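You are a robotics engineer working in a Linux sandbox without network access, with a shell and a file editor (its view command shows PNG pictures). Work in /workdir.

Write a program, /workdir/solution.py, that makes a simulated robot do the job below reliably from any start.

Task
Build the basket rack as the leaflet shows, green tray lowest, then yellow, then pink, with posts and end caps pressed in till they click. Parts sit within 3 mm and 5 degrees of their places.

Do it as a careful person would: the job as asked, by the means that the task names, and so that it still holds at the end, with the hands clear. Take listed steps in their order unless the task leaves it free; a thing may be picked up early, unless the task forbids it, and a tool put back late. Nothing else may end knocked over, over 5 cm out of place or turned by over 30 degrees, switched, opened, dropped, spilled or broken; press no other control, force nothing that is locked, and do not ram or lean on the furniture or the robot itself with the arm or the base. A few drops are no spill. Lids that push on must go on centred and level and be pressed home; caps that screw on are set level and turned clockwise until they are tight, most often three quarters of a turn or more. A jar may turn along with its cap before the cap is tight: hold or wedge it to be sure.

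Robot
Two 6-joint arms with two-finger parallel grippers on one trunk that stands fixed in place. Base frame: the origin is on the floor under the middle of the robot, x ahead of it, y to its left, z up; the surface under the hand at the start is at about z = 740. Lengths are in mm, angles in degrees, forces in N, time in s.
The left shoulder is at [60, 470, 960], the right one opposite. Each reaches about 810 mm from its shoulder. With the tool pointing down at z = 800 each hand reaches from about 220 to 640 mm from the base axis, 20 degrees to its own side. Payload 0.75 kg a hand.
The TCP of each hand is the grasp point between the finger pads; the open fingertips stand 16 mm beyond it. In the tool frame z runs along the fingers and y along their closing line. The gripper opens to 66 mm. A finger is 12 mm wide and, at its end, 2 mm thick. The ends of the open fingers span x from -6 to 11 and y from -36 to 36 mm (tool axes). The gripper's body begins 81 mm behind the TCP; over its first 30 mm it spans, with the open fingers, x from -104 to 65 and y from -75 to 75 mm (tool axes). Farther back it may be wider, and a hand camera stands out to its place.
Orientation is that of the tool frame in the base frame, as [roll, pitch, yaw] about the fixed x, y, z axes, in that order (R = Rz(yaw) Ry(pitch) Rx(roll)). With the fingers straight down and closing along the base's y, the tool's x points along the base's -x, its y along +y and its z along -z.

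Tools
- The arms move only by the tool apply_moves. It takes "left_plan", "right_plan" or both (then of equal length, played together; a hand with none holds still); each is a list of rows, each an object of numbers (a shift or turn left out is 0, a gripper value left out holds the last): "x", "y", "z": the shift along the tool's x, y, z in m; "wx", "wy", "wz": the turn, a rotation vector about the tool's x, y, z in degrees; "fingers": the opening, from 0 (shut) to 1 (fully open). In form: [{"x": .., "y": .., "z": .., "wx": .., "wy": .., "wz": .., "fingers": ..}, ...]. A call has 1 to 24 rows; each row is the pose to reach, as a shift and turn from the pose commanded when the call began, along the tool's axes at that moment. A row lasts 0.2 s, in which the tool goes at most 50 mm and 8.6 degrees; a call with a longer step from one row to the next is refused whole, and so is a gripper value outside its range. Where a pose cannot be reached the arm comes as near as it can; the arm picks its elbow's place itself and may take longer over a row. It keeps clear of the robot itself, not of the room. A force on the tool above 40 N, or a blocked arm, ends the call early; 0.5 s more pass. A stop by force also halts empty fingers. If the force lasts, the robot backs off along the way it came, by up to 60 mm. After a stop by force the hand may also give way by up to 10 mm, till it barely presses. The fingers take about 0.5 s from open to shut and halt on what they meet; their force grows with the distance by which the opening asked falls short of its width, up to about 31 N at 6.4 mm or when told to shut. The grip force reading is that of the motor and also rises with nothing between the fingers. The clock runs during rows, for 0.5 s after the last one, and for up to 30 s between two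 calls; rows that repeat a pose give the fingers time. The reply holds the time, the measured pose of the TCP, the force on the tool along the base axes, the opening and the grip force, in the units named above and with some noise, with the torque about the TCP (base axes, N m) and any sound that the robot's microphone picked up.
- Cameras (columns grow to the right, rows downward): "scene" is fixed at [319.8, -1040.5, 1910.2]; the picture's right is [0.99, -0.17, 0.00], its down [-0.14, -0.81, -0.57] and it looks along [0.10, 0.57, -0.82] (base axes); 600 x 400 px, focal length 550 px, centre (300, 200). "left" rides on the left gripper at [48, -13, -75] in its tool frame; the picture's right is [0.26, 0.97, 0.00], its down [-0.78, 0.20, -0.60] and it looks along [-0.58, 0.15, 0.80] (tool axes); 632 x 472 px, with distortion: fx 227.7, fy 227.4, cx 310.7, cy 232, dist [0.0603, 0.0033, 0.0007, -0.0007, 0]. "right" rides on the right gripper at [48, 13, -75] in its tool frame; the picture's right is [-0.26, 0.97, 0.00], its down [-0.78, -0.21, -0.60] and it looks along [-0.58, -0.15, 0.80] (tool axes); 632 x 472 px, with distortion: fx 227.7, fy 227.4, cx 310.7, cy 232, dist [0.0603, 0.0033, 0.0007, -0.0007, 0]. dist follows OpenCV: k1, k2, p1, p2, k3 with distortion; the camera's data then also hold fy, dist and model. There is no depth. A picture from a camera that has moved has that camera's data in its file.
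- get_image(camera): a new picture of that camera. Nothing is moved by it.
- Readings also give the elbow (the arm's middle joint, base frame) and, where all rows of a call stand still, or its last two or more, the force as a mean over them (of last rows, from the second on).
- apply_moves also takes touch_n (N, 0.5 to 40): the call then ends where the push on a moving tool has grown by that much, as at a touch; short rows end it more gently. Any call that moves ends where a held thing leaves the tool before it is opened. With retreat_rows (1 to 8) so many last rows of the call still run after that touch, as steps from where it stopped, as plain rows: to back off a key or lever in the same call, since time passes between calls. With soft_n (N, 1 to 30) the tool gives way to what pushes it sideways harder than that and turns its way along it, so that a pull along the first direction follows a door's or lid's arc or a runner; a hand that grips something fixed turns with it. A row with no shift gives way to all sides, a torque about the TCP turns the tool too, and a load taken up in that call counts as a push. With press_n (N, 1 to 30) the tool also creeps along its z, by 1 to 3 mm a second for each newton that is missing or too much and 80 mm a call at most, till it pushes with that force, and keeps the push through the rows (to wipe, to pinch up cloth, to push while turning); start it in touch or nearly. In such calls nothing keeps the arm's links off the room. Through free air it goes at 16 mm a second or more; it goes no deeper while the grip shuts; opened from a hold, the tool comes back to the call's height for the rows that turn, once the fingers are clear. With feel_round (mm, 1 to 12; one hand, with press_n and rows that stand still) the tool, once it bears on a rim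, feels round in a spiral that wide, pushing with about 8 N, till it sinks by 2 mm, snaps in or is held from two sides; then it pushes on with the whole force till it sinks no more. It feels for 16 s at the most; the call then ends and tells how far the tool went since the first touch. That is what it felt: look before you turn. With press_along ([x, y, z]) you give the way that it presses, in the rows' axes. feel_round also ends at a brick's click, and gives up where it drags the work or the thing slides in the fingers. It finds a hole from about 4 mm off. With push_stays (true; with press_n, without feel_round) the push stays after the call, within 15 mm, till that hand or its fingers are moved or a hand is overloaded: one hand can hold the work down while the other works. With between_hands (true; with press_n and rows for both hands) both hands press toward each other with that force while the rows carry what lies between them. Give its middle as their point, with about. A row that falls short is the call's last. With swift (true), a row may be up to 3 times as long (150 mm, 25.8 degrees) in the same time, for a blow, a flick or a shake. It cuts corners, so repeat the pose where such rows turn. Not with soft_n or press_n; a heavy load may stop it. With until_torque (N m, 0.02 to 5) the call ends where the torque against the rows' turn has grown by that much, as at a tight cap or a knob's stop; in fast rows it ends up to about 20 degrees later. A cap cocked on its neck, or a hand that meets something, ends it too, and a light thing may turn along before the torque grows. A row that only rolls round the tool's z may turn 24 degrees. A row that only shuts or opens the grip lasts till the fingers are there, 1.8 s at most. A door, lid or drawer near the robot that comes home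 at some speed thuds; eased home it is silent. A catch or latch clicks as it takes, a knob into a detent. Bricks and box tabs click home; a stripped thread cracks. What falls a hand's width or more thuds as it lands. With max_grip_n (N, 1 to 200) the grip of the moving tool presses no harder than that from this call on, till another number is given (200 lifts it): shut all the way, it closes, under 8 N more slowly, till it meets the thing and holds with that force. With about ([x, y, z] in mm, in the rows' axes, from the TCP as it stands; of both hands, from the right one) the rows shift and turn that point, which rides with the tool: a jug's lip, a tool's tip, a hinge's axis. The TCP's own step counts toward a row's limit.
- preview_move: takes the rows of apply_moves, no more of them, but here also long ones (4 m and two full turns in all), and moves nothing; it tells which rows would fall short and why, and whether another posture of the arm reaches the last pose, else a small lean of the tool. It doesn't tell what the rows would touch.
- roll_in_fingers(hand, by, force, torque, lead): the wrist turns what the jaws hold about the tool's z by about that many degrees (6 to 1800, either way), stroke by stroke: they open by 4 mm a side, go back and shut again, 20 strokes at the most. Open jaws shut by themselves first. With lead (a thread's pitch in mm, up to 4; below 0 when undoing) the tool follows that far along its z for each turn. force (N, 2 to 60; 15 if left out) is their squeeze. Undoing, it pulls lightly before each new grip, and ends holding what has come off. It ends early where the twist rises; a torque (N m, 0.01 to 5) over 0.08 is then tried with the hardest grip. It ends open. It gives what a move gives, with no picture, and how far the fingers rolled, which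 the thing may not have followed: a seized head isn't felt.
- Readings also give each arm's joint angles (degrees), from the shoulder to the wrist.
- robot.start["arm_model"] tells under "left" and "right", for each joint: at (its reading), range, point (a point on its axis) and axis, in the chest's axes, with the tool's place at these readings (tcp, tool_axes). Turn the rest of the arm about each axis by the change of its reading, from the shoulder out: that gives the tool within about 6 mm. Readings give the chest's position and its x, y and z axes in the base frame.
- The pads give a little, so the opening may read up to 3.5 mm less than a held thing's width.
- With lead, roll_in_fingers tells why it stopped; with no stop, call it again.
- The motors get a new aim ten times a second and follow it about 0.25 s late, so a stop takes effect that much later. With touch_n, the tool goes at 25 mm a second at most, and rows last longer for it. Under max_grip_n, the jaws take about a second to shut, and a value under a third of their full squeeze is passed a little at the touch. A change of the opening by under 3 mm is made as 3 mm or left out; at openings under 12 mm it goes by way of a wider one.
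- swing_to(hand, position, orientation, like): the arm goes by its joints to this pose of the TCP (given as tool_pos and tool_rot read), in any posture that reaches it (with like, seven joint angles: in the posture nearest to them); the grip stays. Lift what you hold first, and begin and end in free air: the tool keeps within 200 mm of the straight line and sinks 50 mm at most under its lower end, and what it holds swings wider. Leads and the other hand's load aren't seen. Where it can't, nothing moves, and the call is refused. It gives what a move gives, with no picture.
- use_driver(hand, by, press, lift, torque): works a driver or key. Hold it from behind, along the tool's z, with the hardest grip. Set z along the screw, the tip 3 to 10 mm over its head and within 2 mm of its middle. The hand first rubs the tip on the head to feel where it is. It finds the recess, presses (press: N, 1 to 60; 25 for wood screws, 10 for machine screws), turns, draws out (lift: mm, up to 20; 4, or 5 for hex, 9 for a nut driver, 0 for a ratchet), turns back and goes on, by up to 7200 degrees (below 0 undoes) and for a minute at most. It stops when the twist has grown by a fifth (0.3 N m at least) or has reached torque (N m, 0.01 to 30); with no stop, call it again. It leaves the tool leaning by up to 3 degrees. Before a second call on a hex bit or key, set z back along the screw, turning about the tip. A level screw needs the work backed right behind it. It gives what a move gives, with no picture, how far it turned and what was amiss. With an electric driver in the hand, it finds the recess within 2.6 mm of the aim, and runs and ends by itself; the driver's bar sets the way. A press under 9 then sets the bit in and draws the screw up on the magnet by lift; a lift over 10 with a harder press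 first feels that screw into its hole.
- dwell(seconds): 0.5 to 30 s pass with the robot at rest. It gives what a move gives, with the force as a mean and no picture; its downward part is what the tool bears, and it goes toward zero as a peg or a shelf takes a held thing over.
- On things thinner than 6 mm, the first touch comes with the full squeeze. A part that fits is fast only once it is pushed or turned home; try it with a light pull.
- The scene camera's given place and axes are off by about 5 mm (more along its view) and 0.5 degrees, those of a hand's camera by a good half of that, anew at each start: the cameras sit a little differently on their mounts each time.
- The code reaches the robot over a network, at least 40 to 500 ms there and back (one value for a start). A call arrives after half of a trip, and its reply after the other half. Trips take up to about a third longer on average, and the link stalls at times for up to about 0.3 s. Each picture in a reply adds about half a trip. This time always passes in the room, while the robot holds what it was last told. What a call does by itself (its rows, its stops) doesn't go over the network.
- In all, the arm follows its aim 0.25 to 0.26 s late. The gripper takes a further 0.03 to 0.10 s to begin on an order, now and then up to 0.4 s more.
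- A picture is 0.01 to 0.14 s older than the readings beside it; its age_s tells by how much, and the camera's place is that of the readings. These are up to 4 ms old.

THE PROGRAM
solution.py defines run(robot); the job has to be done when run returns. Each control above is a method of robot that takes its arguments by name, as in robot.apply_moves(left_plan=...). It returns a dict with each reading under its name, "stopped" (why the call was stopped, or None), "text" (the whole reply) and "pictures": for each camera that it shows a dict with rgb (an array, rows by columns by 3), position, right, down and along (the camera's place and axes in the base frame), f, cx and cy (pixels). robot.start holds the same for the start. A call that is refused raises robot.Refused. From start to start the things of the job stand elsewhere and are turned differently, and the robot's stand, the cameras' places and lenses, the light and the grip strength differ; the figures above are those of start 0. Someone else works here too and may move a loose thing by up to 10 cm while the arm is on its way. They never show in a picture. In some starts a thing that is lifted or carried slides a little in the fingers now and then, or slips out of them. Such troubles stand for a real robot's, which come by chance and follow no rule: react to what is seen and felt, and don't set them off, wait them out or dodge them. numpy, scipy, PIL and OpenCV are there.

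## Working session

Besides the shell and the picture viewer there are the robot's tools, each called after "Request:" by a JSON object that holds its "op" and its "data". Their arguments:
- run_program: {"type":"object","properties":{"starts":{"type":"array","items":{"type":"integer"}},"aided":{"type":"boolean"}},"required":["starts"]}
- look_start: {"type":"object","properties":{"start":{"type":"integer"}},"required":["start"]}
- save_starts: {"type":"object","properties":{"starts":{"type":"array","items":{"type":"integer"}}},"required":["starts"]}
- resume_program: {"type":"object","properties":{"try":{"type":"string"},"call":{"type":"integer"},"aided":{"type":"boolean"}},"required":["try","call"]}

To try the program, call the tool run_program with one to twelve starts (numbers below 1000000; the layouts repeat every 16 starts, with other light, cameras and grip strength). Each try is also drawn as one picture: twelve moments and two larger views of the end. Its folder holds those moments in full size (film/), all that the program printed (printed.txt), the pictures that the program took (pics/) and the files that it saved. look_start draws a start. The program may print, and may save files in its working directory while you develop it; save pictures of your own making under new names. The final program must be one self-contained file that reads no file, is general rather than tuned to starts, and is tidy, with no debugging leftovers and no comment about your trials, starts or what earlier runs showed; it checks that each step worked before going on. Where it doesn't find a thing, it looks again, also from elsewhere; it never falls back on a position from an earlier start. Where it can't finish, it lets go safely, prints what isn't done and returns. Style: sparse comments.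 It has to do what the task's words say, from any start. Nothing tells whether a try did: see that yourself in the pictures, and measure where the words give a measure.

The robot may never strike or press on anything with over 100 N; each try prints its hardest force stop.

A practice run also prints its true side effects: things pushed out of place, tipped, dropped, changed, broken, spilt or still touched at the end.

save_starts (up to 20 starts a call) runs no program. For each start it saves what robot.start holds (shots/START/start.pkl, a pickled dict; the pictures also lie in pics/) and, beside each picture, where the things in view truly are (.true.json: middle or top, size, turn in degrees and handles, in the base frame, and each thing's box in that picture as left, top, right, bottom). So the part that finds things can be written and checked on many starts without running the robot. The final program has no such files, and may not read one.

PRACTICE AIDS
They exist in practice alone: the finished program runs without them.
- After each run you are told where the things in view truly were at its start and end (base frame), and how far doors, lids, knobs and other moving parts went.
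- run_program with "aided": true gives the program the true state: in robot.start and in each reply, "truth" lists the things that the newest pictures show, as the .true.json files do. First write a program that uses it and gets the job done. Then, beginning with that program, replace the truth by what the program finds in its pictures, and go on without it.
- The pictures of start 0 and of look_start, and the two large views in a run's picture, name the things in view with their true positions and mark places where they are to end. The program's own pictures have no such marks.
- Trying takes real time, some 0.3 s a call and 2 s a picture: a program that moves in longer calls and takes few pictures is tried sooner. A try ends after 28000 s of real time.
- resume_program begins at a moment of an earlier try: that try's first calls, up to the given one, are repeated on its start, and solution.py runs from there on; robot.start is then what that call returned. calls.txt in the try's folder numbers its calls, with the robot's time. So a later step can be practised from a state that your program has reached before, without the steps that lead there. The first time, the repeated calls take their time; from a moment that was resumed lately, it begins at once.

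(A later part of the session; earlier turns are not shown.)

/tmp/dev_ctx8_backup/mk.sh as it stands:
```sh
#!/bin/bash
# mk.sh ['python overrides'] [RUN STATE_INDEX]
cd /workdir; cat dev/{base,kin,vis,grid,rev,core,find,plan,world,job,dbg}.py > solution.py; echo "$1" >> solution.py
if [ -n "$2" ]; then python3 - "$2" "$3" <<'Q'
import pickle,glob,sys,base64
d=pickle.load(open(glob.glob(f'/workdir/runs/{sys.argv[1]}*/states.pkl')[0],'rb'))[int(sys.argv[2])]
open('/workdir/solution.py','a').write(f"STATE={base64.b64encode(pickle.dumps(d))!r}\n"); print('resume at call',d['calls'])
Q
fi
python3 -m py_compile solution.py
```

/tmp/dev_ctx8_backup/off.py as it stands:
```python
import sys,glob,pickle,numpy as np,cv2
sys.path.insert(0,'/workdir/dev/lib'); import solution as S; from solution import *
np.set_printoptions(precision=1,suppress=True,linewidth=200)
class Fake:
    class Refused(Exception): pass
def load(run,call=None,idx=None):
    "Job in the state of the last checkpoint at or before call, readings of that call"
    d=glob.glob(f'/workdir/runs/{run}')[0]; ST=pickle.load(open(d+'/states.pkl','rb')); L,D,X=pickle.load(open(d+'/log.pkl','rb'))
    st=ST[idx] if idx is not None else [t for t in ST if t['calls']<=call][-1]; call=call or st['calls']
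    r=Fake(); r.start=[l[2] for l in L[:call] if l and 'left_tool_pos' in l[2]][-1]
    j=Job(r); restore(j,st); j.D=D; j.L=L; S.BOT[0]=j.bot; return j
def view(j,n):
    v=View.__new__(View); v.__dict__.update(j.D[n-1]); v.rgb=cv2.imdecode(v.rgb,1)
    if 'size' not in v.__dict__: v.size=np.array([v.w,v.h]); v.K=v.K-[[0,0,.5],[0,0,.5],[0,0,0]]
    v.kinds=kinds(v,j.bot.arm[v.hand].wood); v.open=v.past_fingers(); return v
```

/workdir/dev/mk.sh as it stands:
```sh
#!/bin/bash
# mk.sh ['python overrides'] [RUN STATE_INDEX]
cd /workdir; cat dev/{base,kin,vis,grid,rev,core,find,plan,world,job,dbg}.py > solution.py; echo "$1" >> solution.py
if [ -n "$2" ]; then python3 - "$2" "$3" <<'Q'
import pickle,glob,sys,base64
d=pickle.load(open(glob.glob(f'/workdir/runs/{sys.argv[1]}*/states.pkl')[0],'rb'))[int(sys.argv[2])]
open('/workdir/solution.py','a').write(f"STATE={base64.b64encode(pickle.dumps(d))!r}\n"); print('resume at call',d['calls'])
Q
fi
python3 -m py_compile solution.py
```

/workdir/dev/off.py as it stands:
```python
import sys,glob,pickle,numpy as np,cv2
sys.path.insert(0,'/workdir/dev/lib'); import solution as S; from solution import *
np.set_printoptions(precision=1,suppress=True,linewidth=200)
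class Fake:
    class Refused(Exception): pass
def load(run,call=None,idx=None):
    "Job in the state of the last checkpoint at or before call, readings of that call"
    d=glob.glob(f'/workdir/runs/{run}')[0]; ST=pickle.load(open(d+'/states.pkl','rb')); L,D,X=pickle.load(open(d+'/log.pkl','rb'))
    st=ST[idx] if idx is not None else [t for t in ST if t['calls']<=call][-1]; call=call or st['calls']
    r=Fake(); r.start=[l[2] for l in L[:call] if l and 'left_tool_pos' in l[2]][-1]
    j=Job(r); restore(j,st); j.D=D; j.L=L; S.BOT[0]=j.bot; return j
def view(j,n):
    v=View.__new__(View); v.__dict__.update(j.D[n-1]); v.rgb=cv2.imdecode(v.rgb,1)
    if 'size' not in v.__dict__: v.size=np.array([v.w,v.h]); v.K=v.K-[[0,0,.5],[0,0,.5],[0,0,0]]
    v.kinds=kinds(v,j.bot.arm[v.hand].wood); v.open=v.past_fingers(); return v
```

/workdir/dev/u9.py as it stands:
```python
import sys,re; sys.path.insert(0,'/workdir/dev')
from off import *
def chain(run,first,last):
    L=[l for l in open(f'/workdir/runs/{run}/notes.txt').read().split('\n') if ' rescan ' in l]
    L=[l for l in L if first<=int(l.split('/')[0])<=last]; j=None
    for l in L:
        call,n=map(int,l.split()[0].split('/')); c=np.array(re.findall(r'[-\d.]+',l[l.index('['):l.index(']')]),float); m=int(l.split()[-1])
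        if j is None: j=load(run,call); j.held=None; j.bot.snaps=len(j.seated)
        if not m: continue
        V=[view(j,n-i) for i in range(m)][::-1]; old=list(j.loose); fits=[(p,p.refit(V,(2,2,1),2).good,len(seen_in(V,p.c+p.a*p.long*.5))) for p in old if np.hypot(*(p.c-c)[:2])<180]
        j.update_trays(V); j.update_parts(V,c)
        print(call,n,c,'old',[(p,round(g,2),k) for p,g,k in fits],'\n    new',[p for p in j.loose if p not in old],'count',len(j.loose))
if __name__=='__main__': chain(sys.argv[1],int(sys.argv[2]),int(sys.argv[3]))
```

Request:
{"op": "run_program", "data": {"starts": [3,6,8,10], "aided": true}}

```text
start 3: the program ran to its end; ended at 1152 s after 790 calls; force stops 0; side effects: none; picture: runs/044_start3/film.png
truly, at the start (base frame, mm): basket tray middle [577.0, -162.0, 762.0], turned -89.0 degrees; basket tray middle [703.0, 163.0, 762.0], turned -100.0 degrees; basket tray middle [577.0, -464.0, 762.0], turned -88.0 degrees; rack post middle [412.0, 72.0, 786.0], turned -90.0 degrees; rack post middle [412.0, 17.0, 786.0], turned -90.0 degrees; rack post middle [370.0, -75.0, 751.0], turned 71.0 degrees; rack post middle [414.0, -154.0, 751.0], turned -110.0 degrees; rack post middle [461.0, -189.0, 751.0], turned 68.0 degrees; rack post middle [412.0, -283.0, 786.0], turned -90.0 degrees; rack post middle [412.0, -338.0, 786.0], turned -90.0 degrees; rack post middle [347.0, -376.0, 751.0], turned 108.0 degrees; end cap middle [413.0, 175.0, 750.0], turned -111.0 degrees; end cap middle [385.0, 125.0, 750.0], turned 23.0 degrees; end cap middle [515.0, -657.0, 750.0], turned -62.0 degrees; end cap middle [332.0, -593.0, 750.0], turned 164.0 degrees; leaflet middle [806.0, -248.0, 873.0], turned -97.0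 degrees
truly, at the end (base frame, mm): basket tray middle [586.0, -14.0, 762.0], turned -84.0 degrees; basket tray middle [586.0, -14.0, 872.0], turned -84.0 degrees; basket tray middle [587.0, -13.0, 982.0], turned -84.0 degrees; rack post middle [646.0, 119.0, 820.0], turned -89.0 degrees; rack post middle [499.0, 104.0, 820.0], turned -79.0 degrees; rack post middle [500.0, 104.0, 930.0], turned -180.0 degrees; rack post middle [526.0, -147.0, 930.0], turned -96.0 degrees; rack post middle [673.0, -132.0, 930.0], turned -157.0 degrees; rack post middle [525.0, -148.0, 820.0], turned -177.0 degrees; rack post middle [672.0, -132.0, 820.0], turned -174.0 degrees; end cap middle [647.0, 120.0, 1008.0], turned -39.0 degrees; end cap middle [673.0, -131.0, 1008.0], turned -81.0 degrees; end cap middle [526.0, -147.0, 1008.0], turned 64.0 degrees
532/130 FAULT the part does not stand in its socket
583/140 FAULT stopped in row 7 (right hand): the held thing left the tool; the commanded pose is now the measured one
690/160 FAULT the part does not click
704/165 FAULT the part is not where it was
720/172 FAULT the part is not where it was
790/190 END The rack is built: all posts and end caps have clicked.
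790/190 END faults 5 cpu 54

start 6: the program ran to its end; ended at 981 s after 670 calls; force stops 0; side effects: none; picture: runs/044_start6/film.png
truly, at the start (base frame, mm): basket tray middle [580.0, -165.0, 762.0], turned -88.0 degrees; basket tray middle [568.0, 170.0, 762.0], turned -87.0 degrees; basket tray middle [599.0, -487.0, 762.0], turned -95.0 degrees; rack post middle [360.0, 156.0, 751.0], turned -144.0 degrees; rack post middle [412.0, 17.0, 786.0], turned -90.0 degrees; rack post middle [412.0, -38.0, 786.0], turned -90.0 degrees; rack post middle [403.0, -137.0, 750.0], turned -103.0 degrees; rack post middle [452.0, -213.0, 751.0], turned 92.0 degrees; rack post middle [412.0, -283.0, 786.0], turned -90.0 degrees; rack post middle [412.0, -338.0, 786.0], turned -90.0 degrees; rack post middle [460.0, -517.0, 751.0], turned 72.0 degrees; end cap middle [435.0, 260.0, 750.0], turned -91.0 degrees; end cap middle [447.0, 146.0, 750.0], turned -99.0 degrees; end cap middle [337.0, -333.0, 750.0], turned -175.0 degrees; end cap middle [392.0, -574.0, 750.0], turned -48.0 degrees
truly, at the end (base frame, mm): basket tray middle [560.0, -24.0, 762.0], turned -91.0 degrees; basket tray middle [561.0, -24.0, 872.0], turned -91.0 degrees; basket tray middle [561.0, -25.0, 982.0], turned -91.0 degrees; rack post middle [637.0, 100.0, 930.0], turned 179.0 degrees; rack post middle [637.0, 101.0, 820.0], turned -101.0 degrees; rack post middle [632.0, -152.0, 930.0], turned -163.0 degrees; rack post middle [632.0, -152.0, 820.0], turned -120.0 degrees; rack post middle [490.0, 104.0, 930.0], turned -150.0 degrees; end cap middle [638.0, 100.0, 1008.0], turned 11.0 degrees; end cap middle [490.0, 103.0, 1008.0], turned 4.0 degrees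; end cap middle [632.0, -152.0, 1008.0], turned -87.0 degrees
285/77 FAULT the part does not enter the socket
314/85 FAULT the part does not enter the socket
494/130 FAULT the part does not stand in its socket
670/159 END The rack is built: all posts and end caps have clicked.
670/159 END faults 3 cpu 47

start 8: the program ran to its end; ended at 970 s after 645 calls; force stops 0; side effects: none; picture: runs/044_start8/film.png
truly, at the start (base frame, mm): basket tray middle [591.0, -147.0, 762.0], turned -87.0 degrees; basket tray middle [562.0, 181.0, 762.0], turned -97.0 degrees; basket tray middle [584.0, -500.0, 762.0], turned -88.0 degrees; rack post middle [356.0, 114.0, 751.0], turned -70.0 degrees; rack post middle [412.0, 17.0, 786.0], turned -90.0 degrees; rack post middle [412.0, -38.0, 786.0], turned -90.0 degrees; rack post middle [417.0, -182.0, 751.0], turned 81.0 degrees; rack post middle [466.0, -253.0, 751.0], turned -92.0 degrees; rack post middle [412.0, -283.0, 786.0], turned -90.0 degrees; rack post middle [412.0, -338.0, 786.0], turned -90.0 degrees; rack post middle [380.0, -450.0, 750.0], turned -123.0 degrees; end cap middle [331.0, 203.0, 750.0], turned -105.0 degrees; end cap middle [426.0, 176.0, 750.0], turned 114.0 degrees; end cap middle [416.0, -491.0, 750.0], turned -107.0 degrees; end cap middle [458.0, -588.0, 750.0], turned 52.0 degrees
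truly, at the end (base frame, mm): basket tray middle [555.0, -18.0, 762.0], turned -88.0 degrees; basket tray middle [555.0, -18.0, 872.0], turned -88.0 degrees; basket tray middle [555.0, -18.0, 982.0], turned -88.0 degrees; rack post middle [624.0, 111.0, 930.0], turned 170.0 degrees; rack post middle [624.0, 111.0, 820.0], turned -150.0 degrees; rack post middle [477.0, 106.0, 820.0], turned -91.0 degrees; rack post middle [477.0, 105.0, 930.0], turned -61.0 degrees; rack post middle [486.0, -147.0, 930.0], turned -70.0 degrees; rack post middle [485.0, -147.0, 820.0], turned 20.0 degrees; rack post middle [634.0, -141.0, 930.0], turned -34.0 degrees; end cap middle [624.0, 111.0, 1008.0], turned -16.0 degrees; end cap middle [476.0, 105.0, 1008.0], turned 120.0 degrees; end cap middle [487.0, -147.0, 1008.0], turned 0.0 degrees; end cap middle [634.0, -141.0, 1008.0], turned -138.0 degrees
480/120 FAULT the part does not stand in its socket
493/125 FAULT the socket is not where it was
581/144 FAULT the part does not stand in its socket
645/157 END The rack is built: all posts and end caps have clicked.
645/157 END faults 3 cpu 43

start 10: the program ran to its end; ended at 986 s after 565 calls; force stops 0; side effects: none; picture: runs/044_start10/film.png
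truly, at the start (base frame, mm): basket tray middle [571.0, -171.0, 762.0], turned -92.0 degrees; basket tray middle [572.0, 155.0, 762.0], turned -90.0 degrees; basket tray middle [619.0, -510.0, 762.0], turned -81.0 degrees; rack post middle [411.0, 127.0, 751.0], turned 84.0 degrees; rack post middle [412.0, 17.0, 786.0], turned -90.0 degrees; rack post middle [412.0, -38.0, 786.0], turned -90.0 degrees; rack post middle [444.0, -175.0, 751.0], turned 98.0 degrees; rack post middle [412.0, -228.0, 786.0], turned -90.0 degrees; rack post middle [412.0, -283.0, 786.0], turned -90.0 degrees; rack post middle [412.0, -338.0, 786.0], turned -90.0 degrees; rack post middle [437.0, -423.0, 754.0], turned -69.0 degrees; end cap middle [432.0, 192.0, 750.0], turned -110.0 degrees; end cap middle [429.0, 147.0, 750.0], turned 82.0 degrees; end cap middle [345.0, -397.0, 750.0], turned 161.0 degrees; end cap middle [458.0, -469.0, 750.0], turned -15.0 degrees
truly, at the end (base frame, mm): basket tray middle [565.0, -23.0, 762.0], turned -88.0 degrees; basket tray middle [565.0, -22.0, 872.0], turned -88.0 degrees; basket tray middle [565.0, -22.0, 982.0], turned -88.0 degrees; rack post middle [487.0, 101.0, 820.0], turned -78.0 degrees; rack post middle [495.0, -150.0, 930.0], turned -110.0 degrees; rack post middle [643.0, -146.0, 930.0], turned -143.0 degrees; rack post middle [495.0, -151.0, 820.0], turned -99.0 degrees; rack post middle [642.0, -147.0, 820.0], turned 157.0 degrees; rack post middle [488.0, 102.0, 930.0], turned -88.0 degrees; end cap middle [635.0, 107.0, 1008.0], turned -32.0 degrees; end cap middle [488.0, 103.0, 1008.0], turned -166.0 degrees; end cap middle [495.0, -150.0, 1008.0], turned 40.0 degrees; end cap middle [642.0, -146.0, 1008.0],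 turned -61.0 degrees
467/120 FAULT the part does not stand in its socket
565/138 END The rack is built: all posts and end caps have clicked.
565/138 END faults 1 cpu 39
```

```bash
cd /workdir && for s in 3 6 8 10; do echo "# $s"; grep -E "stands|ASKEW|FAULT|touch|press|== fetch . *[a-z]* cap|snap|socket " runs/044_start$s/notes.txt | awk -F/ '$1>400' | sed -E "s/\{'lean.*\}//" | cut -c1-100; done
```

```text
# 3
422/111 == fetch right cap [528. -650. 751.4] [0. 0. 1.]  0
453/117 TEXT heard: snap
454/117 press 16 [-0.9 -0.8 -1.2] [0.7 -0.5 19.2]
457/117 == fetch left cap [416.1 182.8 750.7] [0. -0. 1.]  2
481/122 press 8 [-1.3 0.5 -1.2] [0.6 -2.2 6.]
483/123 stands held cap [-0.3 -0.2 -5.7] [-2.2 -0.1] 0.87 0.9
486/124 stands cap [0.2 0.1 -5.2] [0.1 0.4] 0.88 0.89
494/124 touch [-0.8 -0.9 -0.1] [8.3 -4.9 2.1]
499/124 TEXT heard: snap
500/124 press 24 [-0.2 2.4 -2.1] [7.7 -5.6 25.6]
505/124 == fetch left cap [388.7 132.1 750.2] [-0. -0. 1.]  3
528/129 == ASKEW
530/129 press 8 [0.2 -0. -0.3] [-0.4 -1.8 14.1]
532/130 stands held cap [0.1 0.2 -4.9] [0.2 0.8] 0.3 0.28
532/130 FAULT the part does not stand in its socket
552/136 press 8 [0.3 -0. -1.7] [1.1 0. 11.8]
554/137 stands held cap [-0.1 -0. -5.8] [-0.4 0.2] 0.8 0.84
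557/138 stands cap [0.2 -0.1 -5.2] [0.3 0.8] 0.9 0.86
563/138 touch [-0.6 -0.8 -0.4] [0.6 -0.1 1.9]
565/138 TEXT heard: snap
566/138 press 12 [0.1 0.2 -1.9] [-2.5 1.4 14.2]
571/138 == fetch right cap [345.1 -587.9 751.2] [0. 0. 1.]  1
583/140 FAULT stopped in row 7 (right hand): the held thing left the tool; the commanded pose is now
591/143 == fetch right cap [375. -611.2 750.5] [0. 0. 1.]  1
613/150 == fetch right cap [388.2 -675.3 751.2] [0.8 0.6 -0.]  1
638/155 == ASKEW
644/155 press 24 [0.1 -0.4 -7.2] [-0.5 -0.9 26.9]
646/156 stands held cap [-0. -0.1 -4.8] [-0.1 -0.1] 0.58 0.58
649/157 stands cap [0. -0.2 -5.8] [0.4 -1.7] 0.43 0.47
655/157 touch [0.3 0.4 4.1] [-1.3 -0.1 5.2]
656/157 press 4 [-0.8 -0.3 -12.4] [-1.1 0. 2.6]
662/158 stands cap [-0.1 -0.3 -5.6] [-0.8 -1.] 0.32 0.27
668/158 touch [0.6 -0.3 -1.7] [0.8 0.1 1.2]
669/158 press 4 [-1.3 -0.2 -8.4] [-1.8 -0.7 2.]
675/159 stands cap [0.1 -0.1 -4.6] [0.3 -0.8] 0.39 0.41
682/159 touch [0. -0. -2.8] [-2. -2.4 0.5]
684/159 press 8 [-1.8 1. -10.4] [-0.6 -0.2 3.4]
690/160 stands cap [-0. -0. -5.5] [-0.5 -0.3] 0.32 0.32
690/160 FAULT the part does not click
700/163 == fetch right cap [520.2 -137.1 1010.4] [-0. -0. 1.]  1
704/165 FAULT the part is not where it was
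712/168 socket 1 0.86 0.99
712/168 == fetch right cap [532.4 -138.4 1013.2] [-0. -0. 1.]  1
716/170 == fetch right cap [517.9 -135.9 1010.6] [0. 0. 1.]  1
720/172 FAULT the part is not where it was
728/175 socket 1 0.86 0.99
728/175 == fetch right cap [532.6 -138.5 1012.9] [0. -0. 1.]  1
732/177 == fetch right cap [521.7 -135. 1011.6] [0. 0. 1.]  1
736/179 == fetch right cap [534.2 -139.1 1013.1] [-1. -0.2 0.2]  1
741/181 == fetch right cap [533.7 -139. 1013.6] [-1. -0.2 0.2]  1
745/183 == fetch right cap [532.9 -138.7 1012.9] [-0.9 0. 0.4]  1
769/188 press 8 [0.1 -0.2 -0.5] [0.9 -0.9 12.9]
771/189 stands held cap [0. 0. -5.1] [-0. -0.4] 0.78 0.77
774/190 stands cap [0.1 0.1 -5.2] [-0.2 0.1] 0.79 0.75
782/190 touch [-0.7 1. 1.4] [-3.1 -1.5 3.7]
783/190 TEXT heard: snap
784/190 press 8 [1.3 0.4 -1.4] [-2.5 -1.8 12.4]
# 6
415/106 TEXT heard: snap
416/106 press 20 [-0.4 0.3 -2.5] [1.1 1. 24.]
466/124 == fetch left cap [436.3 260.2 750.1] [-0. -0. 1.]  2
490/129 == ASKEW
492/129 press 8 [0.5 -0.4 -0.4] [2.2 -0.5 14.9]
494/130 stands held cap [0.1 0.1 -5.2] [0.3 0.7] 0.3 0.35
494/130 FAULT the part does not stand in its socket
501/133 socket 0 0.29 0.17
501/133 socket 1 0.3 0.0
515/136 press 8 [0. 0.1 -0.6] [-3.2 1.6 11.6]
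517/137 stands held cap [0. -0.1 -5.2] [-0.4 -0.1] 0.81 0.79
520/138 stands cap [0.1 -0. -5.] [-0.1 0.2] 0.87 0.84
525/138 touch [0.6 0.6 0.4] [6.6 -4.3 2.3]
531/138 TEXT heard: snap
532/138 press 28 [-3.6 1.1 -3.] [1.9 -1.6 26.]
537/138 == fetch right cap [393. -575. 751.7] [0. 0. 1.]  0
561/143 press 8 [0.5 -0.1 -0.4] [-0.8 0.9 12.1]
563/144 stands held cap [0.1 -0.4 -5.6] [0.5 -1.5] 0.9 0.89
566/145 stands cap [0.1 -0.2 -5.3] [-0.9 -1.1] 0.85 0.89
573/145 touch [0.5 0.6 0.8] [2.8 1.7 4.8]
576/145 TEXT heard: snap
577/145 press 16 [-0.8 -0.2 -1.7] [3.4 1.2 21.2]
582/145 == fetch left cap [448.1 145.5 750.5] [0. 0. 1.]  3
605/150 press 8 [0.9 -1. -0.6] [-0.6 -0.2 13.4]
607/151 stands held cap [0.1 -0.4 -6.2] [0.2 -1.4] 0.95 0.94
610/152 stands cap [0.1 0. -5.5] [-0.2 -0.1] 0.96 0.96
617/152 touch [0.6 -0.5 -0.3] [-0.2 0.7 5.3]
620/152 TEXT heard: snap
621/152 press 16 [-0.7 0.2 -1.9] [-1.9 -0.7 19.5]
626/152 == fetch right cap [339. -334.6 750.4] [0. 0. 1.]  1
649/157 press 8 [0.2 0.1 -2.4] [0.6 1. 12.5]
651/158 stands held cap [-0.1 -0.5 -6.] [-0.8 -2.] 0.87 0.86
654/159 stands cap [-0. 0.1 -5.5] [-1. 0.1] 0.94 0.91
661/159 touch [0.8 1. 0.7] [0.5 0.7 3.8]
663/159 TEXT heard: snap
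664/159 press 12 [-0.6 -1.3 -1.9] [-0.5 -1.1 15.4]
# 8
402/105 == fetch left cap [333.7 207.7 751.2] [0. 0. 1.]  2
449/114 TEXT heard: snap
452/114 == fetch right cap [465.5 -582.7 750.4] [-0. 0. 1.]  0
476/119 == ASKEW
478/119 press 8 [-1.6 -0.4 -0.] [3. 1.3 7.5]
480/120 stands held cap [0.1 -0.1 -6.] [0.5 -1.] 0.39 0.35
480/120 FAULT the part does not stand in its socket
493/125 FAULT the socket is not where it was
500/128 socket 0 0.5 0.13
509/131 == fetch right cap [488.4 -673.9 751.5] [0. 0. 1.]  0
531/136 press 8 [0.1 -0. -0.3] [2.2 -0.1 14.4]
533/137 stands held cap [0.1 -0. -4.7] [-0.2 0.1] 0.54 0.54
536/138 stands cap [1. -0.6 -4.8] [2.8 -2.7] 0.84 0.88
544/138 touch [-0. 0.9 1.] [0.7 0.5 2.6]
547/138 TEXT heard: snap
548/138 press 16 [-1.4 0.8 -1.9] [2.4 0.5 19.8]
553/138 == fetch left cap [429.2 182.1 750.9] [0. -0. 1.]  3
577/143 == ASKEW
579/143 press 8 [0.8 -0. -0.6] [0. -0.6 14.]
581/144 stands held cap [0.1 -0.2 -5.3] [0.1 -0.6] 0.37 0.35
581/144 FAULT the part does not stand in its socket
600/150 TEXT heard: snap
601/150 press 12 [0.2 0.1 -1.2] [1.6 0.9 17.1]
604/150 == fetch right cap [422.4 -486.9 751.3] [-0. 0. 1.]  1
626/155 press 8 [-0.1 0.5 -0.5] [1.5 0.7 12.5]
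628/156 stands held cap [0. -0.1 -6.] [0.1 -0.3] 0.74 0.75
631/157 stands cap [0.2 0.3 -5.5] [0.7 0.9] 0.84 0.81
637/157 touch [0.2 0.3 0.6] [-0.4 -0.1 3.9]
638/157 TEXT heard: snap
639/157 press 8 [0.3 -0.2 -1.4] [-1.5 0.8 15.1]
# 10
415/112 press 8 [-0.8 -0.1 -0.6] [4.4 -3. 8.7]
417/113 stands held cap [0.1 0.5 -6.1] [-0.3 1.4] 0.61 0.7
420/114 stands cap [0.4 0.8 -5.6] [1.5 3.1] 0.58 0.42
427/114 touch [0.4 0.1 1.7] [8.6 -4.6 1.5]
432/114 TEXT heard: snap
433/114 press 24 [-0.9 3.1 -3.5] [10. -5.9 26.]
438/114 == fetch right cap [455.5 -466.3 751.5] [-0. 0. 1.]  0
463/119 == ASKEW
465/119 press 8 [0.5 0.3 -0.4] [1.9 1.6 14.9]
467/120 stands held cap [-0. 0. -6.2] [0.1 0.1] 0.35 0.39
467/120 FAULT the part does not stand in its socket
474/123 socket 0 0.38 0.0
484/126 TEXT heard: snap
487/126 == fetch left cap [422.5 152.1 750.7] [0. 0. 1.]  3
515/131 == ASKEW
517/131 press 8 [0.7 -0.4 -2.1] [1.3 -1.1 12.9]
519/132 stands held cap [-0.1 0.1 -5.4] [-0.9 -0.1] 0.53 0.51
522/133 stands cap [0.2 -0.7 -5.1] [0. -2.9] 0.84 0.86
529/133 touch [0.7 0.2 1.] [-0.1 0.4 2.7]
531/133 TEXT heard: snap
532/133 press 12 [-0.7 -0.6 -4.6] [1.4 -1.1 13.6]
537/133 == fetch right cap [342.1 -394.9 751.1] [0. 0. 1.]  1
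560/138 TEXT heard: snap
561/138 press 12 [-0.1 -0.4 -2.3] [0.2 0.1 14.7]
```

View /workdir/runs/044_start3/film.png

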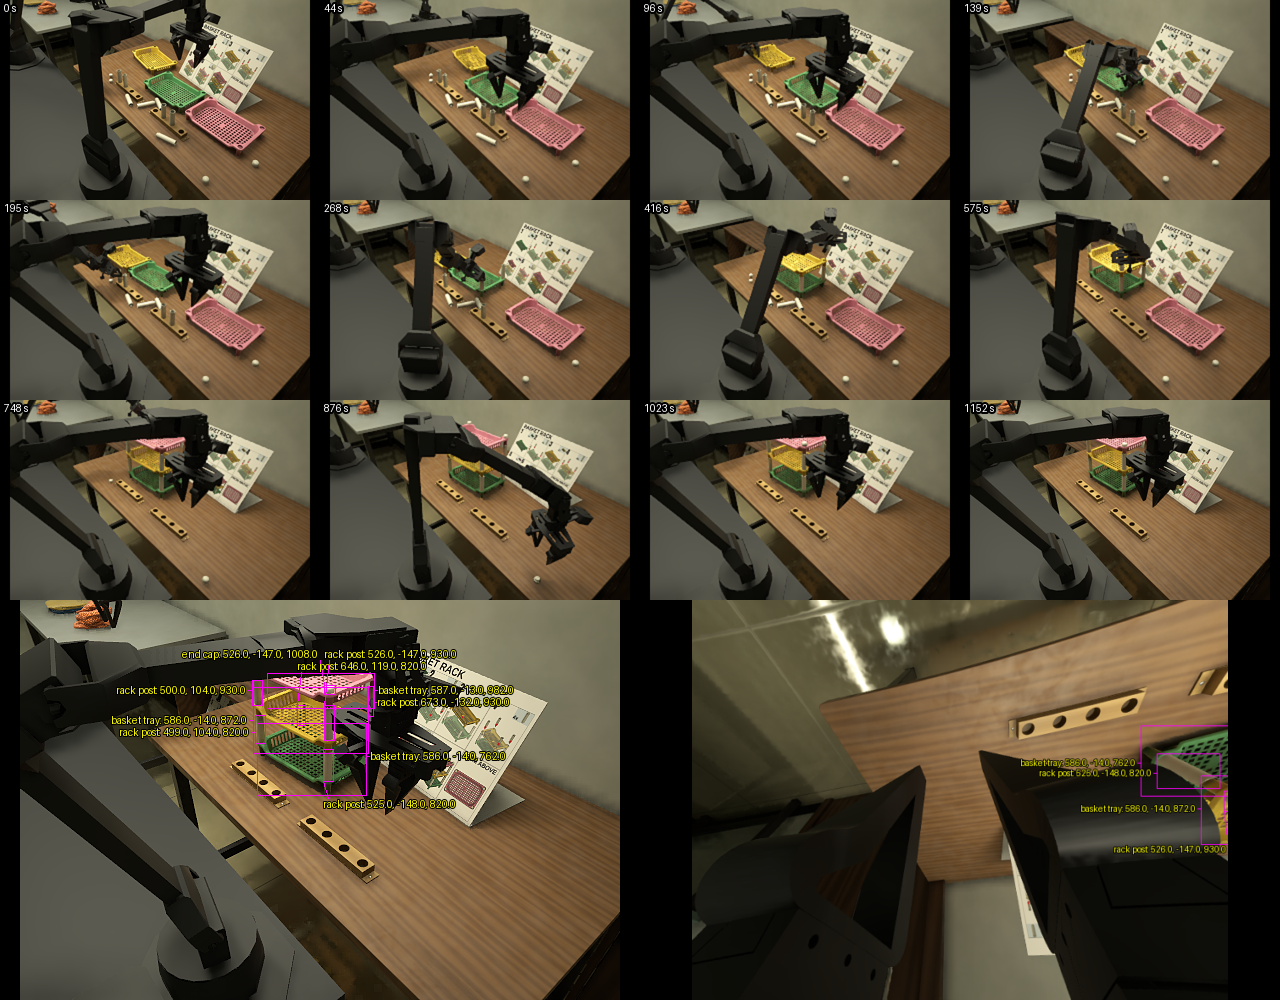

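```bash
cd /workdir && bash dev/mk.sh "WEAK=.25; ASKEW=.25; DROP=.08; ONLY=('post',); MAXF=16"
```

```text
(no output)
```

Request:
{"op": "run_program", "data": {"starts": [0,2,5,11,13], "aided": true}}

```text
start 0: the program ran to its end; ended at 1015 s after 621 calls; force stops 0; side effects: none; picture: runs/045_start0/film.png
truly, at the start (base frame, mm): basket tray middle [572.0, -160.0, 762.0], turned -90.0 degrees; basket tray middle [585.0, 183.0, 762.0], turned -81.0 degrees; basket tray middle [572.0, -475.0, 762.0], turned -90.0 degrees; rack post middle [361.0, 139.0, 751.0], turned -162.0 degrees; rack post middle [412.0, 17.0, 786.0], turned -90.0 degrees; rack post middle [412.0, -38.0, 786.0], turned -90.0 degrees; rack post middle [457.0, -97.0, 751.0], turned 66.0 degrees; rack post middle [433.0, -171.0, 751.0], turned -63.0 degrees; rack post middle [412.0, -283.0, 786.0], turned -90.0 degrees; rack post middle [412.0, -338.0, 786.0], turned -90.0 degrees; rack post middle [406.0, -545.0, 751.0], turned -138.0 degrees; end cap middle [406.0, 231.0, 750.0], turned -120.0 degrees; end cap middle [446.0, 160.0, 750.0], turned 107.0 degrees; end cap middle [393.0, -447.0, 750.0], turned -100.0 degrees; end cap middle [342.0, -630.0, 750.0], turned 91.0 degrees
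truly, at the end (base frame, mm): basket tray middle [558.0, -37.0, 762.0], turned -90.0 degrees; basket tray middle [559.0, -37.0, 872.0], turned -90.0 degrees; basket tray middle [559.0, -38.0, 982.0], turned -90.0 degrees; rack post middle [633.0, 88.0, 930.0], turned 109.0 degrees; rack post middle [485.0, 89.0, 820.0], turned -90.0 degrees; rack post middle [632.0, -164.0, 930.0], turned -160.0 degrees; rack post middle [484.0, -163.0, 930.0], turned -86.0 degrees; rack post middle [486.0, 89.0, 930.0], turned 30.0 degrees; rack post middle [484.0, -163.0, 820.0], turned -101.0 degrees; rack post middle [631.0, -164.0, 820.0], turned -117.0 degrees; end cap middle [633.0, 88.0, 1008.0], turned -57.0 degrees; end cap middle [486.0, 88.0, 1008.0], turned -149.0 degrees; end cap middle [485.0, -164.0, 1008.0], turned 170.0 degrees; end cap middle [632.0, -165.0, 1008.0], turned -129.0 degrees
75/28 FAULT test drop
328/86 FAULT the part does not stand in its socket
381/98 FAULT the part does not stand in its socket
621/152 END The rack is built: all posts and end caps have clicked.
621/152 END faults 3 cpu 48

start 2: the program ran to its end; ended at 962 s after 637 calls; force stops 0; side effects: none; picture: runs/045_start2/film.png
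truly, at the start (base frame, mm): basket tray middle [592.0, -204.0, 762.0], turned -94.0 degrees; basket tray middle [585.0, 152.0, 762.0], turned -85.0 degrees; basket tray middle [621.0, -520.0, 762.0], turned 5.0 degrees; rack post middle [412.0, 72.0, 786.0], turned -90.0 degrees; rack post middle [412.0, 17.0, 786.0], turned -90.0 degrees; rack post middle [412.0, -38.0, 786.0], turned -90.0 degrees; rack post middle [423.0, -162.0, 751.0], turned -175.0 degrees; rack post middle [452.0, -232.0, 751.0], turned -83.0 degrees; rack post middle [412.0, -283.0, 786.0], turned -90.0 degrees; rack post middle [412.0, -338.0, 786.0], turned -90.0 degrees; rack post middle [337.0, -310.0, 751.0], turned 81.0 degrees; end cap middle [339.0, 76.0, 750.0], turned 170.0 degrees; end cap middle [508.0, -26.0, 750.0], turned -120.0 degrees; end cap middle [438.0, -453.0, 750.0], turned -109.0 degrees; end cap middle [385.0, -510.0, 750.0], turned -43.0 degrees
truly, at the end (base frame, mm): basket tray middle [574.0, -16.0, 762.0], turned -86.0 degrees; basket tray middle [574.0, -16.0, 872.0], turned -86.0 degrees; basket tray middle [574.0, -16.0, 982.0], turned 94.0 degrees; rack post middle [491.0, 104.0, 820.0], turned -89.0 degrees; rack post middle [638.0, 115.0, 930.0], turned -118.0 degrees; rack post middle [510.0, -147.0, 930.0], turned -71.0 degrees; rack post middle [657.0, -136.0, 930.0], turned -108.0 degrees; rack post middle [510.0, -148.0, 820.0], turned -98.0 degrees; rack post middle [657.0, -137.0, 820.0], turned -177.0 degrees; rack post middle [491.0, 104.0, 930.0], turned -128.0 degrees; end cap middle [639.0, 115.0, 1008.0], turned -108.0 degrees; end cap middle [657.0, -136.0, 1008.0], turned 29.0 degrees; end cap middle [509.0, -147.0, 1008.0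], turned 162.0 degrees; end cap middle [492.0, 105.0, 1008.0], turned -70.0 degrees
321/84 FAULT the part does not stand in its socket
410/101 FAULT the part does not stand in its socket
637/153 END The rack is built: all posts and end caps have clicked.
637/153 END faults 2 cpu 55

start 5: the program ran to its end; ended at 1377 s after 661 calls; force stops 0; side effects: rk post on the floor; picture: runs/045_start5/film.png
truly, at the start (base frame, mm): basket tray middle [594.0, -180.0, 762.0], turned -90.0 degrees; basket tray middle [598.0, 138.0, 762.0], turned -92.0 degrees; basket tray middle [583.0, -493.0, 762.0], turned -89.0 degrees; rack post middle [412.0, 72.0, 786.0], turned -90.0 degrees; rack post middle [412.0, 17.0, 786.0], turned -90.0 degrees; rack post middle [412.0, -38.0, 786.0], turned -90.0 degrees; rack post middle [410.0, -172.0, 750.0], turned 54.0 degrees; rack post middle [412.0, -228.0, 786.0], turned -90.0 degrees; rack post middle [412.0, -283.0, 786.0], turned -90.0 degrees; rack post middle [412.0, -338.0, 786.0], turned -90.0 degrees; rack post middle [436.0, -444.0, 751.0], turned -117.0 degrees; end cap middle [333.0, 197.0, 750.0], turned -82.0 degrees; end cap middle [348.0, -31.0, 750.0], turned 169.0 degrees; end cap middle [373.0, -488.0, 750.0], turned -173.0 degrees; end cap middle [449.0, -603.0, 750.0], turned 84.0 degrees
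truly, at the end (base frame, mm): basket tray middle [563.0, -16.0, 762.0], turned -87.0 degrees; basket tray middle [563.0, -17.0, 872.0], turned -87.0 degrees; basket tray middle [583.0, -493.0, 762.0], turned -89.0 degrees; rack post middle [629.0, 114.0, 820.0], turned -147.0 degrees; rack post middle [629.0, 113.0, 930.0], turned -109.0 degrees; rack post middle [644.0, -138.0, 930.0], turned 50.0 degrees; rack post middle [496.0, -147.0, 820.0], turned 19.0 degrees; rack post middle [644.0, -138.0, 820.0], turned -179.0 degrees; rack post middle [482.0, 105.0, 930.0], turned 54.0 degrees; rack post middle [326.0, 32.0, 11.0], turned -80.0 degrees; end cap middle [348.0, -31.0, 750.0], turned 169.0 degrees; end cap middle [373.0, -488.0, 750.0], turned -173.0 degrees; end cap middle [449.0, -603.0, 750.0], turned 84.0 degrees
85/28 FAULT test drop
297/78 FAULT the part does not stand in its socket
366/92 FAULT test drop
661/204 END Not done: the yellow tray lacks 1 of its posts; the pink tray is not on the rack; the pink tray lacks 4 of i
661/204 END faults 3 cpu 125

start 11: the program ran to its end; ended at 894 s after 543 calls; force stops 0; side effects: none; picture: runs/045_start11/film.png
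truly, at the start (base frame, mm): basket tray middle [581.0, -170.0, 762.0], turned -93.0 degrees; basket tray middle [603.0, 199.0, 762.0], turned -84.0 degrees; basket tray middle [564.0, -490.0, 762.0], turned -92.0 degrees; rack post middle [441.0, 115.0, 750.0], turned 87.0 degrees; rack post middle [455.0, 37.0, 751.0], turned 86.0 degrees; rack post middle [412.0, -37.0, 786.0], turned -90.0 degrees; rack post middle [447.0, -97.0, 751.0], turned -103.0 degrees; rack post middle [381.0, -168.0, 751.0], turned 55.0 degrees; rack post middle [412.0, -282.0, 786.0], turned -90.0 degrees; rack post middle [412.0, -337.0, 786.0], turned -90.0 degrees; rack post middle [412.0, -392.0, 786.0], turned -90.0 degrees; end cap middle [351.0, 124.0, 750.0], turned -91.0 degrees; end cap middle [393.0, 167.0, 750.0], turned -100.0 degrees; end cap middle [351.0, -471.0, 750.0], turned 102.0 degrees; end cap middle [379.0, -602.0, 750.0], turned 166.0 degrees
truly, at the end (base frame, mm): basket tray middle [583.0, -20.0, 762.0], turned -87.0 degrees; basket tray middle [583.0, -20.0, 872.0], turned -87.0 degrees; basket tray middle [564.0, -490.0, 762.0], turned -92.0 degrees; rack post middle [502.0, 102.0, 820.0], turned 166.0 degrees; rack post middle [688.0, -81.0, 751.0], turned -171.0 degrees; rack post middle [650.0, 110.0, 820.0], turned -131.0 degrees; rack post middle [502.0, 102.0, 930.0], turned -111.0 degrees; rack post middle [650.0, 110.0, 930.0], turned -71.0 degrees; rack post middle [663.0, -142.0, 930.0], turned -16.0 degrees; rack post middle [516.0, -150.0, 820.0], turned -117.0 degrees; rack post middle [663.0, -142.0, 820.0], turned -138.0 degrees; end cap middle [351.0, 124.0, 750.0], turned -91.0 degrees; end cap middle [393.0, 167.0, 750.0],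 turned -100.0 degrees; end cap middle [351.0, -471.0, 750.0], turned 102.0 degrees; end cap middle [379.0, -602.0, 750.0], turned 166.0 degrees
84/28 FAULT test drop
163/47 FAULT the part does not stand in its socket
213/59 FAULT the part does not stand in its socket
543/163 END Not done: the yellow tray lacks 1 of its posts; the pink tray is not on the rack; the pink tray lacks 4 of i
543/163 END faults 3 cpu 90

start 13: the program ran to its end; ended at 1090 s after 713 calls; force stops 0; side effects: none; picture: runs/045_start13/film.png
truly, at the start (base frame, mm): basket tray middle [593.0, -139.0, 762.0], turned -90.0 degrees; basket tray middle [620.0, 188.0, 762.0], turned -88.0 degrees; basket tray middle [792.0, -424.0, 762.0], turned 88.0 degrees; rack post middle [454.0, 186.0, 751.0], turned 75.0 degrees; rack post middle [462.0, 67.0, 786.0], turned -90.0 degrees; rack post middle [462.0, 12.0, 786.0], turned -90.0 degrees; rack post middle [449.0, -104.0, 751.0], turned 77.0 degrees; rack post middle [462.0, -178.0, 786.0], turned -90.0 degrees; rack post middle [462.0, -233.0, 786.0], turned -90.0 degrees; rack post middle [425.0, -293.0, 751.0], turned -102.0 degrees; rack post middle [428.0, -491.0, 751.0], turned -93.0 degrees; end cap middle [389.0, 244.0, 750.0], turned -129.0 degrees; end cap middle [451.0, 209.0, 750.0], turned 21.0 degrees; end cap middle [540.0, -404.0, 750.0], turned -80.0 degrees; end cap middle [480.0, -463.0, 750.0], turned 25.0 degrees
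truly, at the end (base frame, mm): basket tray middle [608.0, -2.0, 762.0], turned -92.0 degrees; basket tray middle [608.0, -1.0, 872.0], turned -92.0 degrees; basket tray middle [608.0, -1.0, 982.0], turned 88.0 degrees; rack post middle [686.0, 123.0, 930.0], turned -24.0 degrees; rack post middle [686.0, 122.0, 820.0], turned -121.0 degrees; rack post middle [531.0, -125.0, 930.0], turned 111.0 degrees; rack post middle [538.0, 127.0, 930.0], turned -122.0 degrees; rack post middle [679.0, -130.0, 930.0], turned -161.0 degrees; rack post middle [678.0, -130.0, 820.0], turned 176.0 degrees; end cap middle [686.0, 123.0, 1008.0], turned -25.0 degrees; end cap middle [538.0, 128.0, 1008.0], turned 123.0 degrees; end cap middle [531.0, -125.0, 1008.0], turned -149.0 degrees; end cap middle [679.0, -129.0, 1008.0], turned -35.0 degrees
108/34 FAULT the part does not stand in its socket
230/62 FAULT the yellow tray is not where it was
316/88 FAULT the part does not stand in its socket
400/105 FAULT test drop
430/113 FAULT the yellow tray is not where it was
501/127 FAULT the part does not stand in its socket
713/177 END The rack is built: all posts and end caps have clicked.
713/177 END faults 6 cpu 68
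```

```bash
cd /workdir && grep -E "==|FAULT|END|parts|rescan" runs/045_start11/notes.txt | sed -E "s/\{'lean.*\}//" | cut -c1-110 | head -70; python3 dev/u9.py 045_start11 84 200 | cut -c1-250
```

```text
41/19 parts 8 4
41/19 == tray yellow left drag [132.7 -0. 44.2] [601.7 293.9 740.]
54/22 == tray green right drag [-132.7 40. 44.2] [590. -10. 740.]
70/25 == fetch right post [453.9 41.3 751.7] [-0.1 -1. 0.]  0
84/28 == DROP [658.4 -139.4 846.5]
84/28 FAULT test drop
92/31 rescan [658.4 -139.4 784.1] 3
92/31 parts 8 4
92/31 == relay left post [438.9 119. 751.1] [1. -0.1 0.]  left
113/36 == relay right post [446.3 -93. 751.5] [0.2 1. 0.]  right
133/41 == fetch right post [411.7 -389.3 786.4] [-0. 0. 1.]  0
155/46 == ASKEW
163/47 FAULT the part does not stand in its socket
170/50 rescan [582.6 -10.7 783.8] 3
170/50 parts 7 4
186/53 == fetch left post [410.7 -33. 785.] [0. -0. 1.]  2
209/58 == ASKEW
213/59 FAULT the part does not stand in its socket
220/62 rescan [584.7 -11.7 784.3] 3
220/62 parts 6 4
237/65 == fetch left post [391.7 262.5 750.5] [1. -0. 0.]  3
261/70 == fetch right post [412.4 -333.4 784.9] [-0. -0. 1.]  1
285/75 == tray yellow left [134.7 -0. 44.2] [583.9 -10.7 882.3]
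327/92 == fetch right post [412. -278.6 786.9] [0. -0. 1.]  0
354/97 == fetch left post [380.1 -164.3 750.7] [-0.8 0.6 0.]  2
383/102 == fetch right post [422.7 -671.9 750.2] [0.5 0.8 0.]  3
425/111 rescan [581.3 -14.9 894.4] 3
425/111 parts 0 4
432/114 rescan [451.7 -107.9 740.] 3
432/114 parts 0 4
437/116 rescan [721.2 -91.7 740.] 2
437/116 parts 0 4
444/119 rescan [441.5 61.8 740.] 3
444/119 parts 0 4
448/121 rescan [711. 78. 740.] 2
448/121 parts 0 4
457/124 rescan [592.4 -199.6 740.] 3
457/124 parts 0 4
464/127 rescan [570.2 169.7 740.] 3
464/127 parts 0 4
469/129 rescan [766. 84. 740.] 2
469/129 parts 0 4
476/132 rescan [396. 84. 740.] 3
476/132 parts 0 4
478/133 rescan [766. -156. 740.] 1
478/133 parts 0 4
484/136 rescan [396. -156. 740.] 3
484/136 parts 0 4
491/139 rescan [586. 324. 740.] 3
491/139 parts 0 4
498/142 rescan [586. -396. 783.9] 3
498/142 parts 0 4
505/145 rescan [766. 324. 740.] 3
505/145 parts 0 4
511/148 rescan [396. 324. 740.] 3
511/148 parts 0 4
518/151 rescan [766. -396. 740.] 3
518/151 parts 0 4
524/154 rescan [396. -396. 740.] 3
524/154 parts 0 4
530/157 rescan [586. -636. 782.5] 3
530/157 parts 0 4
536/160 rescan [766. -636. 740.] 3
536/160 parts 0 4
542/163 rescan [396. -636. 740.] 3
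542/163 parts 0 4
543/163 END Not done: the yellow tray lacks 1 of its posts; the pink tray is not on the rack; the pink tray la
543/163 END faults 3 cpu 90
92 31 [ 658.4 -139.4  784.1] old [(post[687 -76 767][-0.3, 0.89, 0.34]:1.00, np.float64(0.42), 3)] 
    new [post[687 -76 767][-0.3, 0.89, 0.34]:0.41] count 12
170 50 [582.6 -10.7 783.8] old [(post[687 -76 767][-0.3, 0.89, 0.34]:0.41, np.float64(0.37), 3), (post[411 -33 785][0.0, -0.01, 1.0]:1.00, 0, 0), (post[446 -93 751][0.21, 0.98, 0.01]:1.00, 0, 0)] 
    new [post[688 -59 766][-0.21, 0.94, 0.26]:0.47] count 12
```

```bash
cd /workdir && python3 dev/tidy.py /workdir/dev/final.py && cp dev/final.py dev/final_046.py && cp dev/final.py solution.py && python3 -m py_compile solution.py && wc solution.py && diff dev/final_038.py solution.py | head -220
```

```text
unused furniture {'edges'}
unused route {'up'}
never read set()
methods never called ['Job.fetch', 'Job.relay', 'Job.nudge', 'Job.shove', 'Job.take_tray'] attrs never read set()
2741 lines
  2740  16359 120471 solution.py
1066,1068c1066,1072
< TRAY = [([0, 0, 4.5], [122, 72, 4.5])] + [
<     b for s in (-1, 1) for b in (([0, 80 * s, 13], [90, 8, 13]), ([131 * s, 0, 22], [9, 88, 22]),
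<                                  ([114 * s, 76, 22], [26, 12, 22]), ([114 * s, -76, 22], [26, 12, 22]))]
---
> # A tray as boxes (middle, half size, turn): its floor, and for each side two rims, their inner slopes and two
> # corners.
> SIDE = [([0, 83, 13], [90, 5, 13], 0), ([135, 0, 22], [5, 88, 22], 0),
>         ([0, 76.4, 16.2], [90, 3, 9.4], [-25, 0, 0]), ([128.9, 0, 25.8], [3, 70, 18], [0, 13, 0]),
>         ([114, 76, 22], [26, 12, 22], 0), ([114, -76, 22], [26, 12, 22], 0)]
> TRAY = [([0, 0, 4.5], [130, 78, 4.5], np.eye(3))] + [
>     (Rz(t) @ c, half, Rz(t) @ from_rotvec(turn + np.zeros(3))) for t in (0, 180) for c, half, turn in SIDE]
1206c1210,1213
<     return p + R[:, 1] * grip.get('aside', 0), R
---
>     return p + R[:, 1] * grip['aside'], R
> 
> 
> ASLANT = [(3, 26, 8), (3, 26, -8)]
1222c1229
<                                     rise=False), [(0, 34, 0), (0.5, 27, 0)]
---
>                                     rise=False), [(0, 34, 0), (0.5, 27, 0)] + ASLANT * (part.kind == 'cap')
1233c1240
<                                                                           (1, 26, 3), (1, 26, -3)]
---
>                                                                           (1, 26, 3), (1, 26, -3)] + ASLANT
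1237c1244,1245
<     """Where the hand looks from, and where it starts its last approach."""
---
>     """Where the hand looks from, and where it starts its last approach. A grip far aside comes in aslant, so
>     that a finger rolls the part off a wall."""
1238a1247
>     slant = R[:, 1] * grip['aside'] * 1.8 * (abs(grip['aside']) > 5)
1240c1249
<             p + back * 38)
---
>             p + back * 38 - slant)
1243a1253
>     grip = dict(grip, aside=0)
1253a1264
>         look, pre = way_in(dict(grip, aside=aside), t, R)
1257c1268
<         for s in (t + (pre - p) * 0.3, pre, look):
---
>         for s in (t + (pre - t) * 0.3, pre, look):
1528,1529c1539,1540
<         solids += [slab(p, R, c, half) for colour, (p, R) in trays.items() if colour not in skip
<                    for c, half in TRAY]
---
>         solids += [slab(p + R @ c, R @ turn, [0, 0, 0], half)
>                    for colour, (p, R) in trays.items() if colour not in skip for c, half, turn in TRAY]
1569c1580,1582
<         return (not self.seated and self.drags < 6
---
>         off = self.rack - self.site
>         there = np.hypot(*off[:2]) < 12 and abs((off[2] + 90) % 180 - 90) < 5
>         return (not (self.seated or there) and self.drags < 6
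1866c1879,1880
<             if not move and len(order) - order.index(k) <= 2:
---
>             if not move and (len(order) - order.index(k) <= 2
>                              or any(self.part_gap(self.site, p) < 0 for p in urgent)):
1997,1999c2011,2012
<         def seen(z):
<             return cv2.erode((top_map(views, z + 11, ['white'])[1] > 0.15).astype(np.uint8),
<                              np.ones((15, 15), np.uint8)) > 0
---
>         def shrunk(mask, n):
>             return cv2.erode(mask.astype(np.uint8), np.ones((n, n), np.uint8)) > 0
2004,2006c2017,2018
<         for view in views:
<             for part in self.fitted() + standing:
<                 view.hide(part.shape, part.origin, UP)
---
>         for view, part in product(views, self.fitted() + standing):
>             view.hide(part.shape, part.origin, UP)
2013c2025,2026
<                 floors.append((p[2] + GRID_Z, inside & (away < 240)))
---
>                 floors.append((p[2] + GRID_Z, inside & (away < 240),
>                                rect_gap(plan_of(p, R), cells, (114, 62)) == 0))
2018,2019c2031,2034
<         for z, area in [(TABLE, free)] + floors:
<             area = area & seen(z)
---
>         still = [p for p in self.loose if away[cell(p)] < 180 and p.refit(views, (2, 2, 1), 2).good > (
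>             0.6 if p.axis[2] > 0.7 else 0.75)]
>         for z, area, level in floors + [(TABLE, free, upright)]:
>             area = area & shrunk(top_map(views, z + 11, ['white'])[1] > 0.15, 15)
2022,2024c2037,2040
<             sure = area & (away < 170)
<             found = [p for p in find_parts(views, area, upright, z, centre is not None) if sure[cell(p)]]
<             self.loose = found + [p for p in self.loose if not sure[cell(p)] and all(
---
>             sure = area & (away < 175)
>             found = [p for p in find_parts(views, area, level, z, centre is not None) if sure[cell(p)]]
>             sure = shrunk(sure, 5)
>             self.loose = found + [p for p in self.loose if (p in still or not sure[cell(p)]) and all(
2025a2042,2043
>             for view, part in product(views, found):
>                 view.hide(part.shape, part.origin, part.axis)
2040c2058
<                 if part.good < 0.45 or pale < 0.5:
---
>                 if part.good < 0.61 or pale < 0.5:
2307a2326,2327
>         if self.bot.snaps == snaps:
>             self.standing(arm, hole)
2366a2387,2388
>         """Measures a part that should stand in its socket. One that is still held has to match well, or it
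>         would fall when let go."""
2371,2372c2393,2394
<         if fit['good'] < 0.3:
<             raise Fault('the part has left its socket')
---
>         if fit['good'] < 0.3 or (self.held and fit['ends'] < 0.5):
>             raise Fault('the part does not stand in its socket')
```

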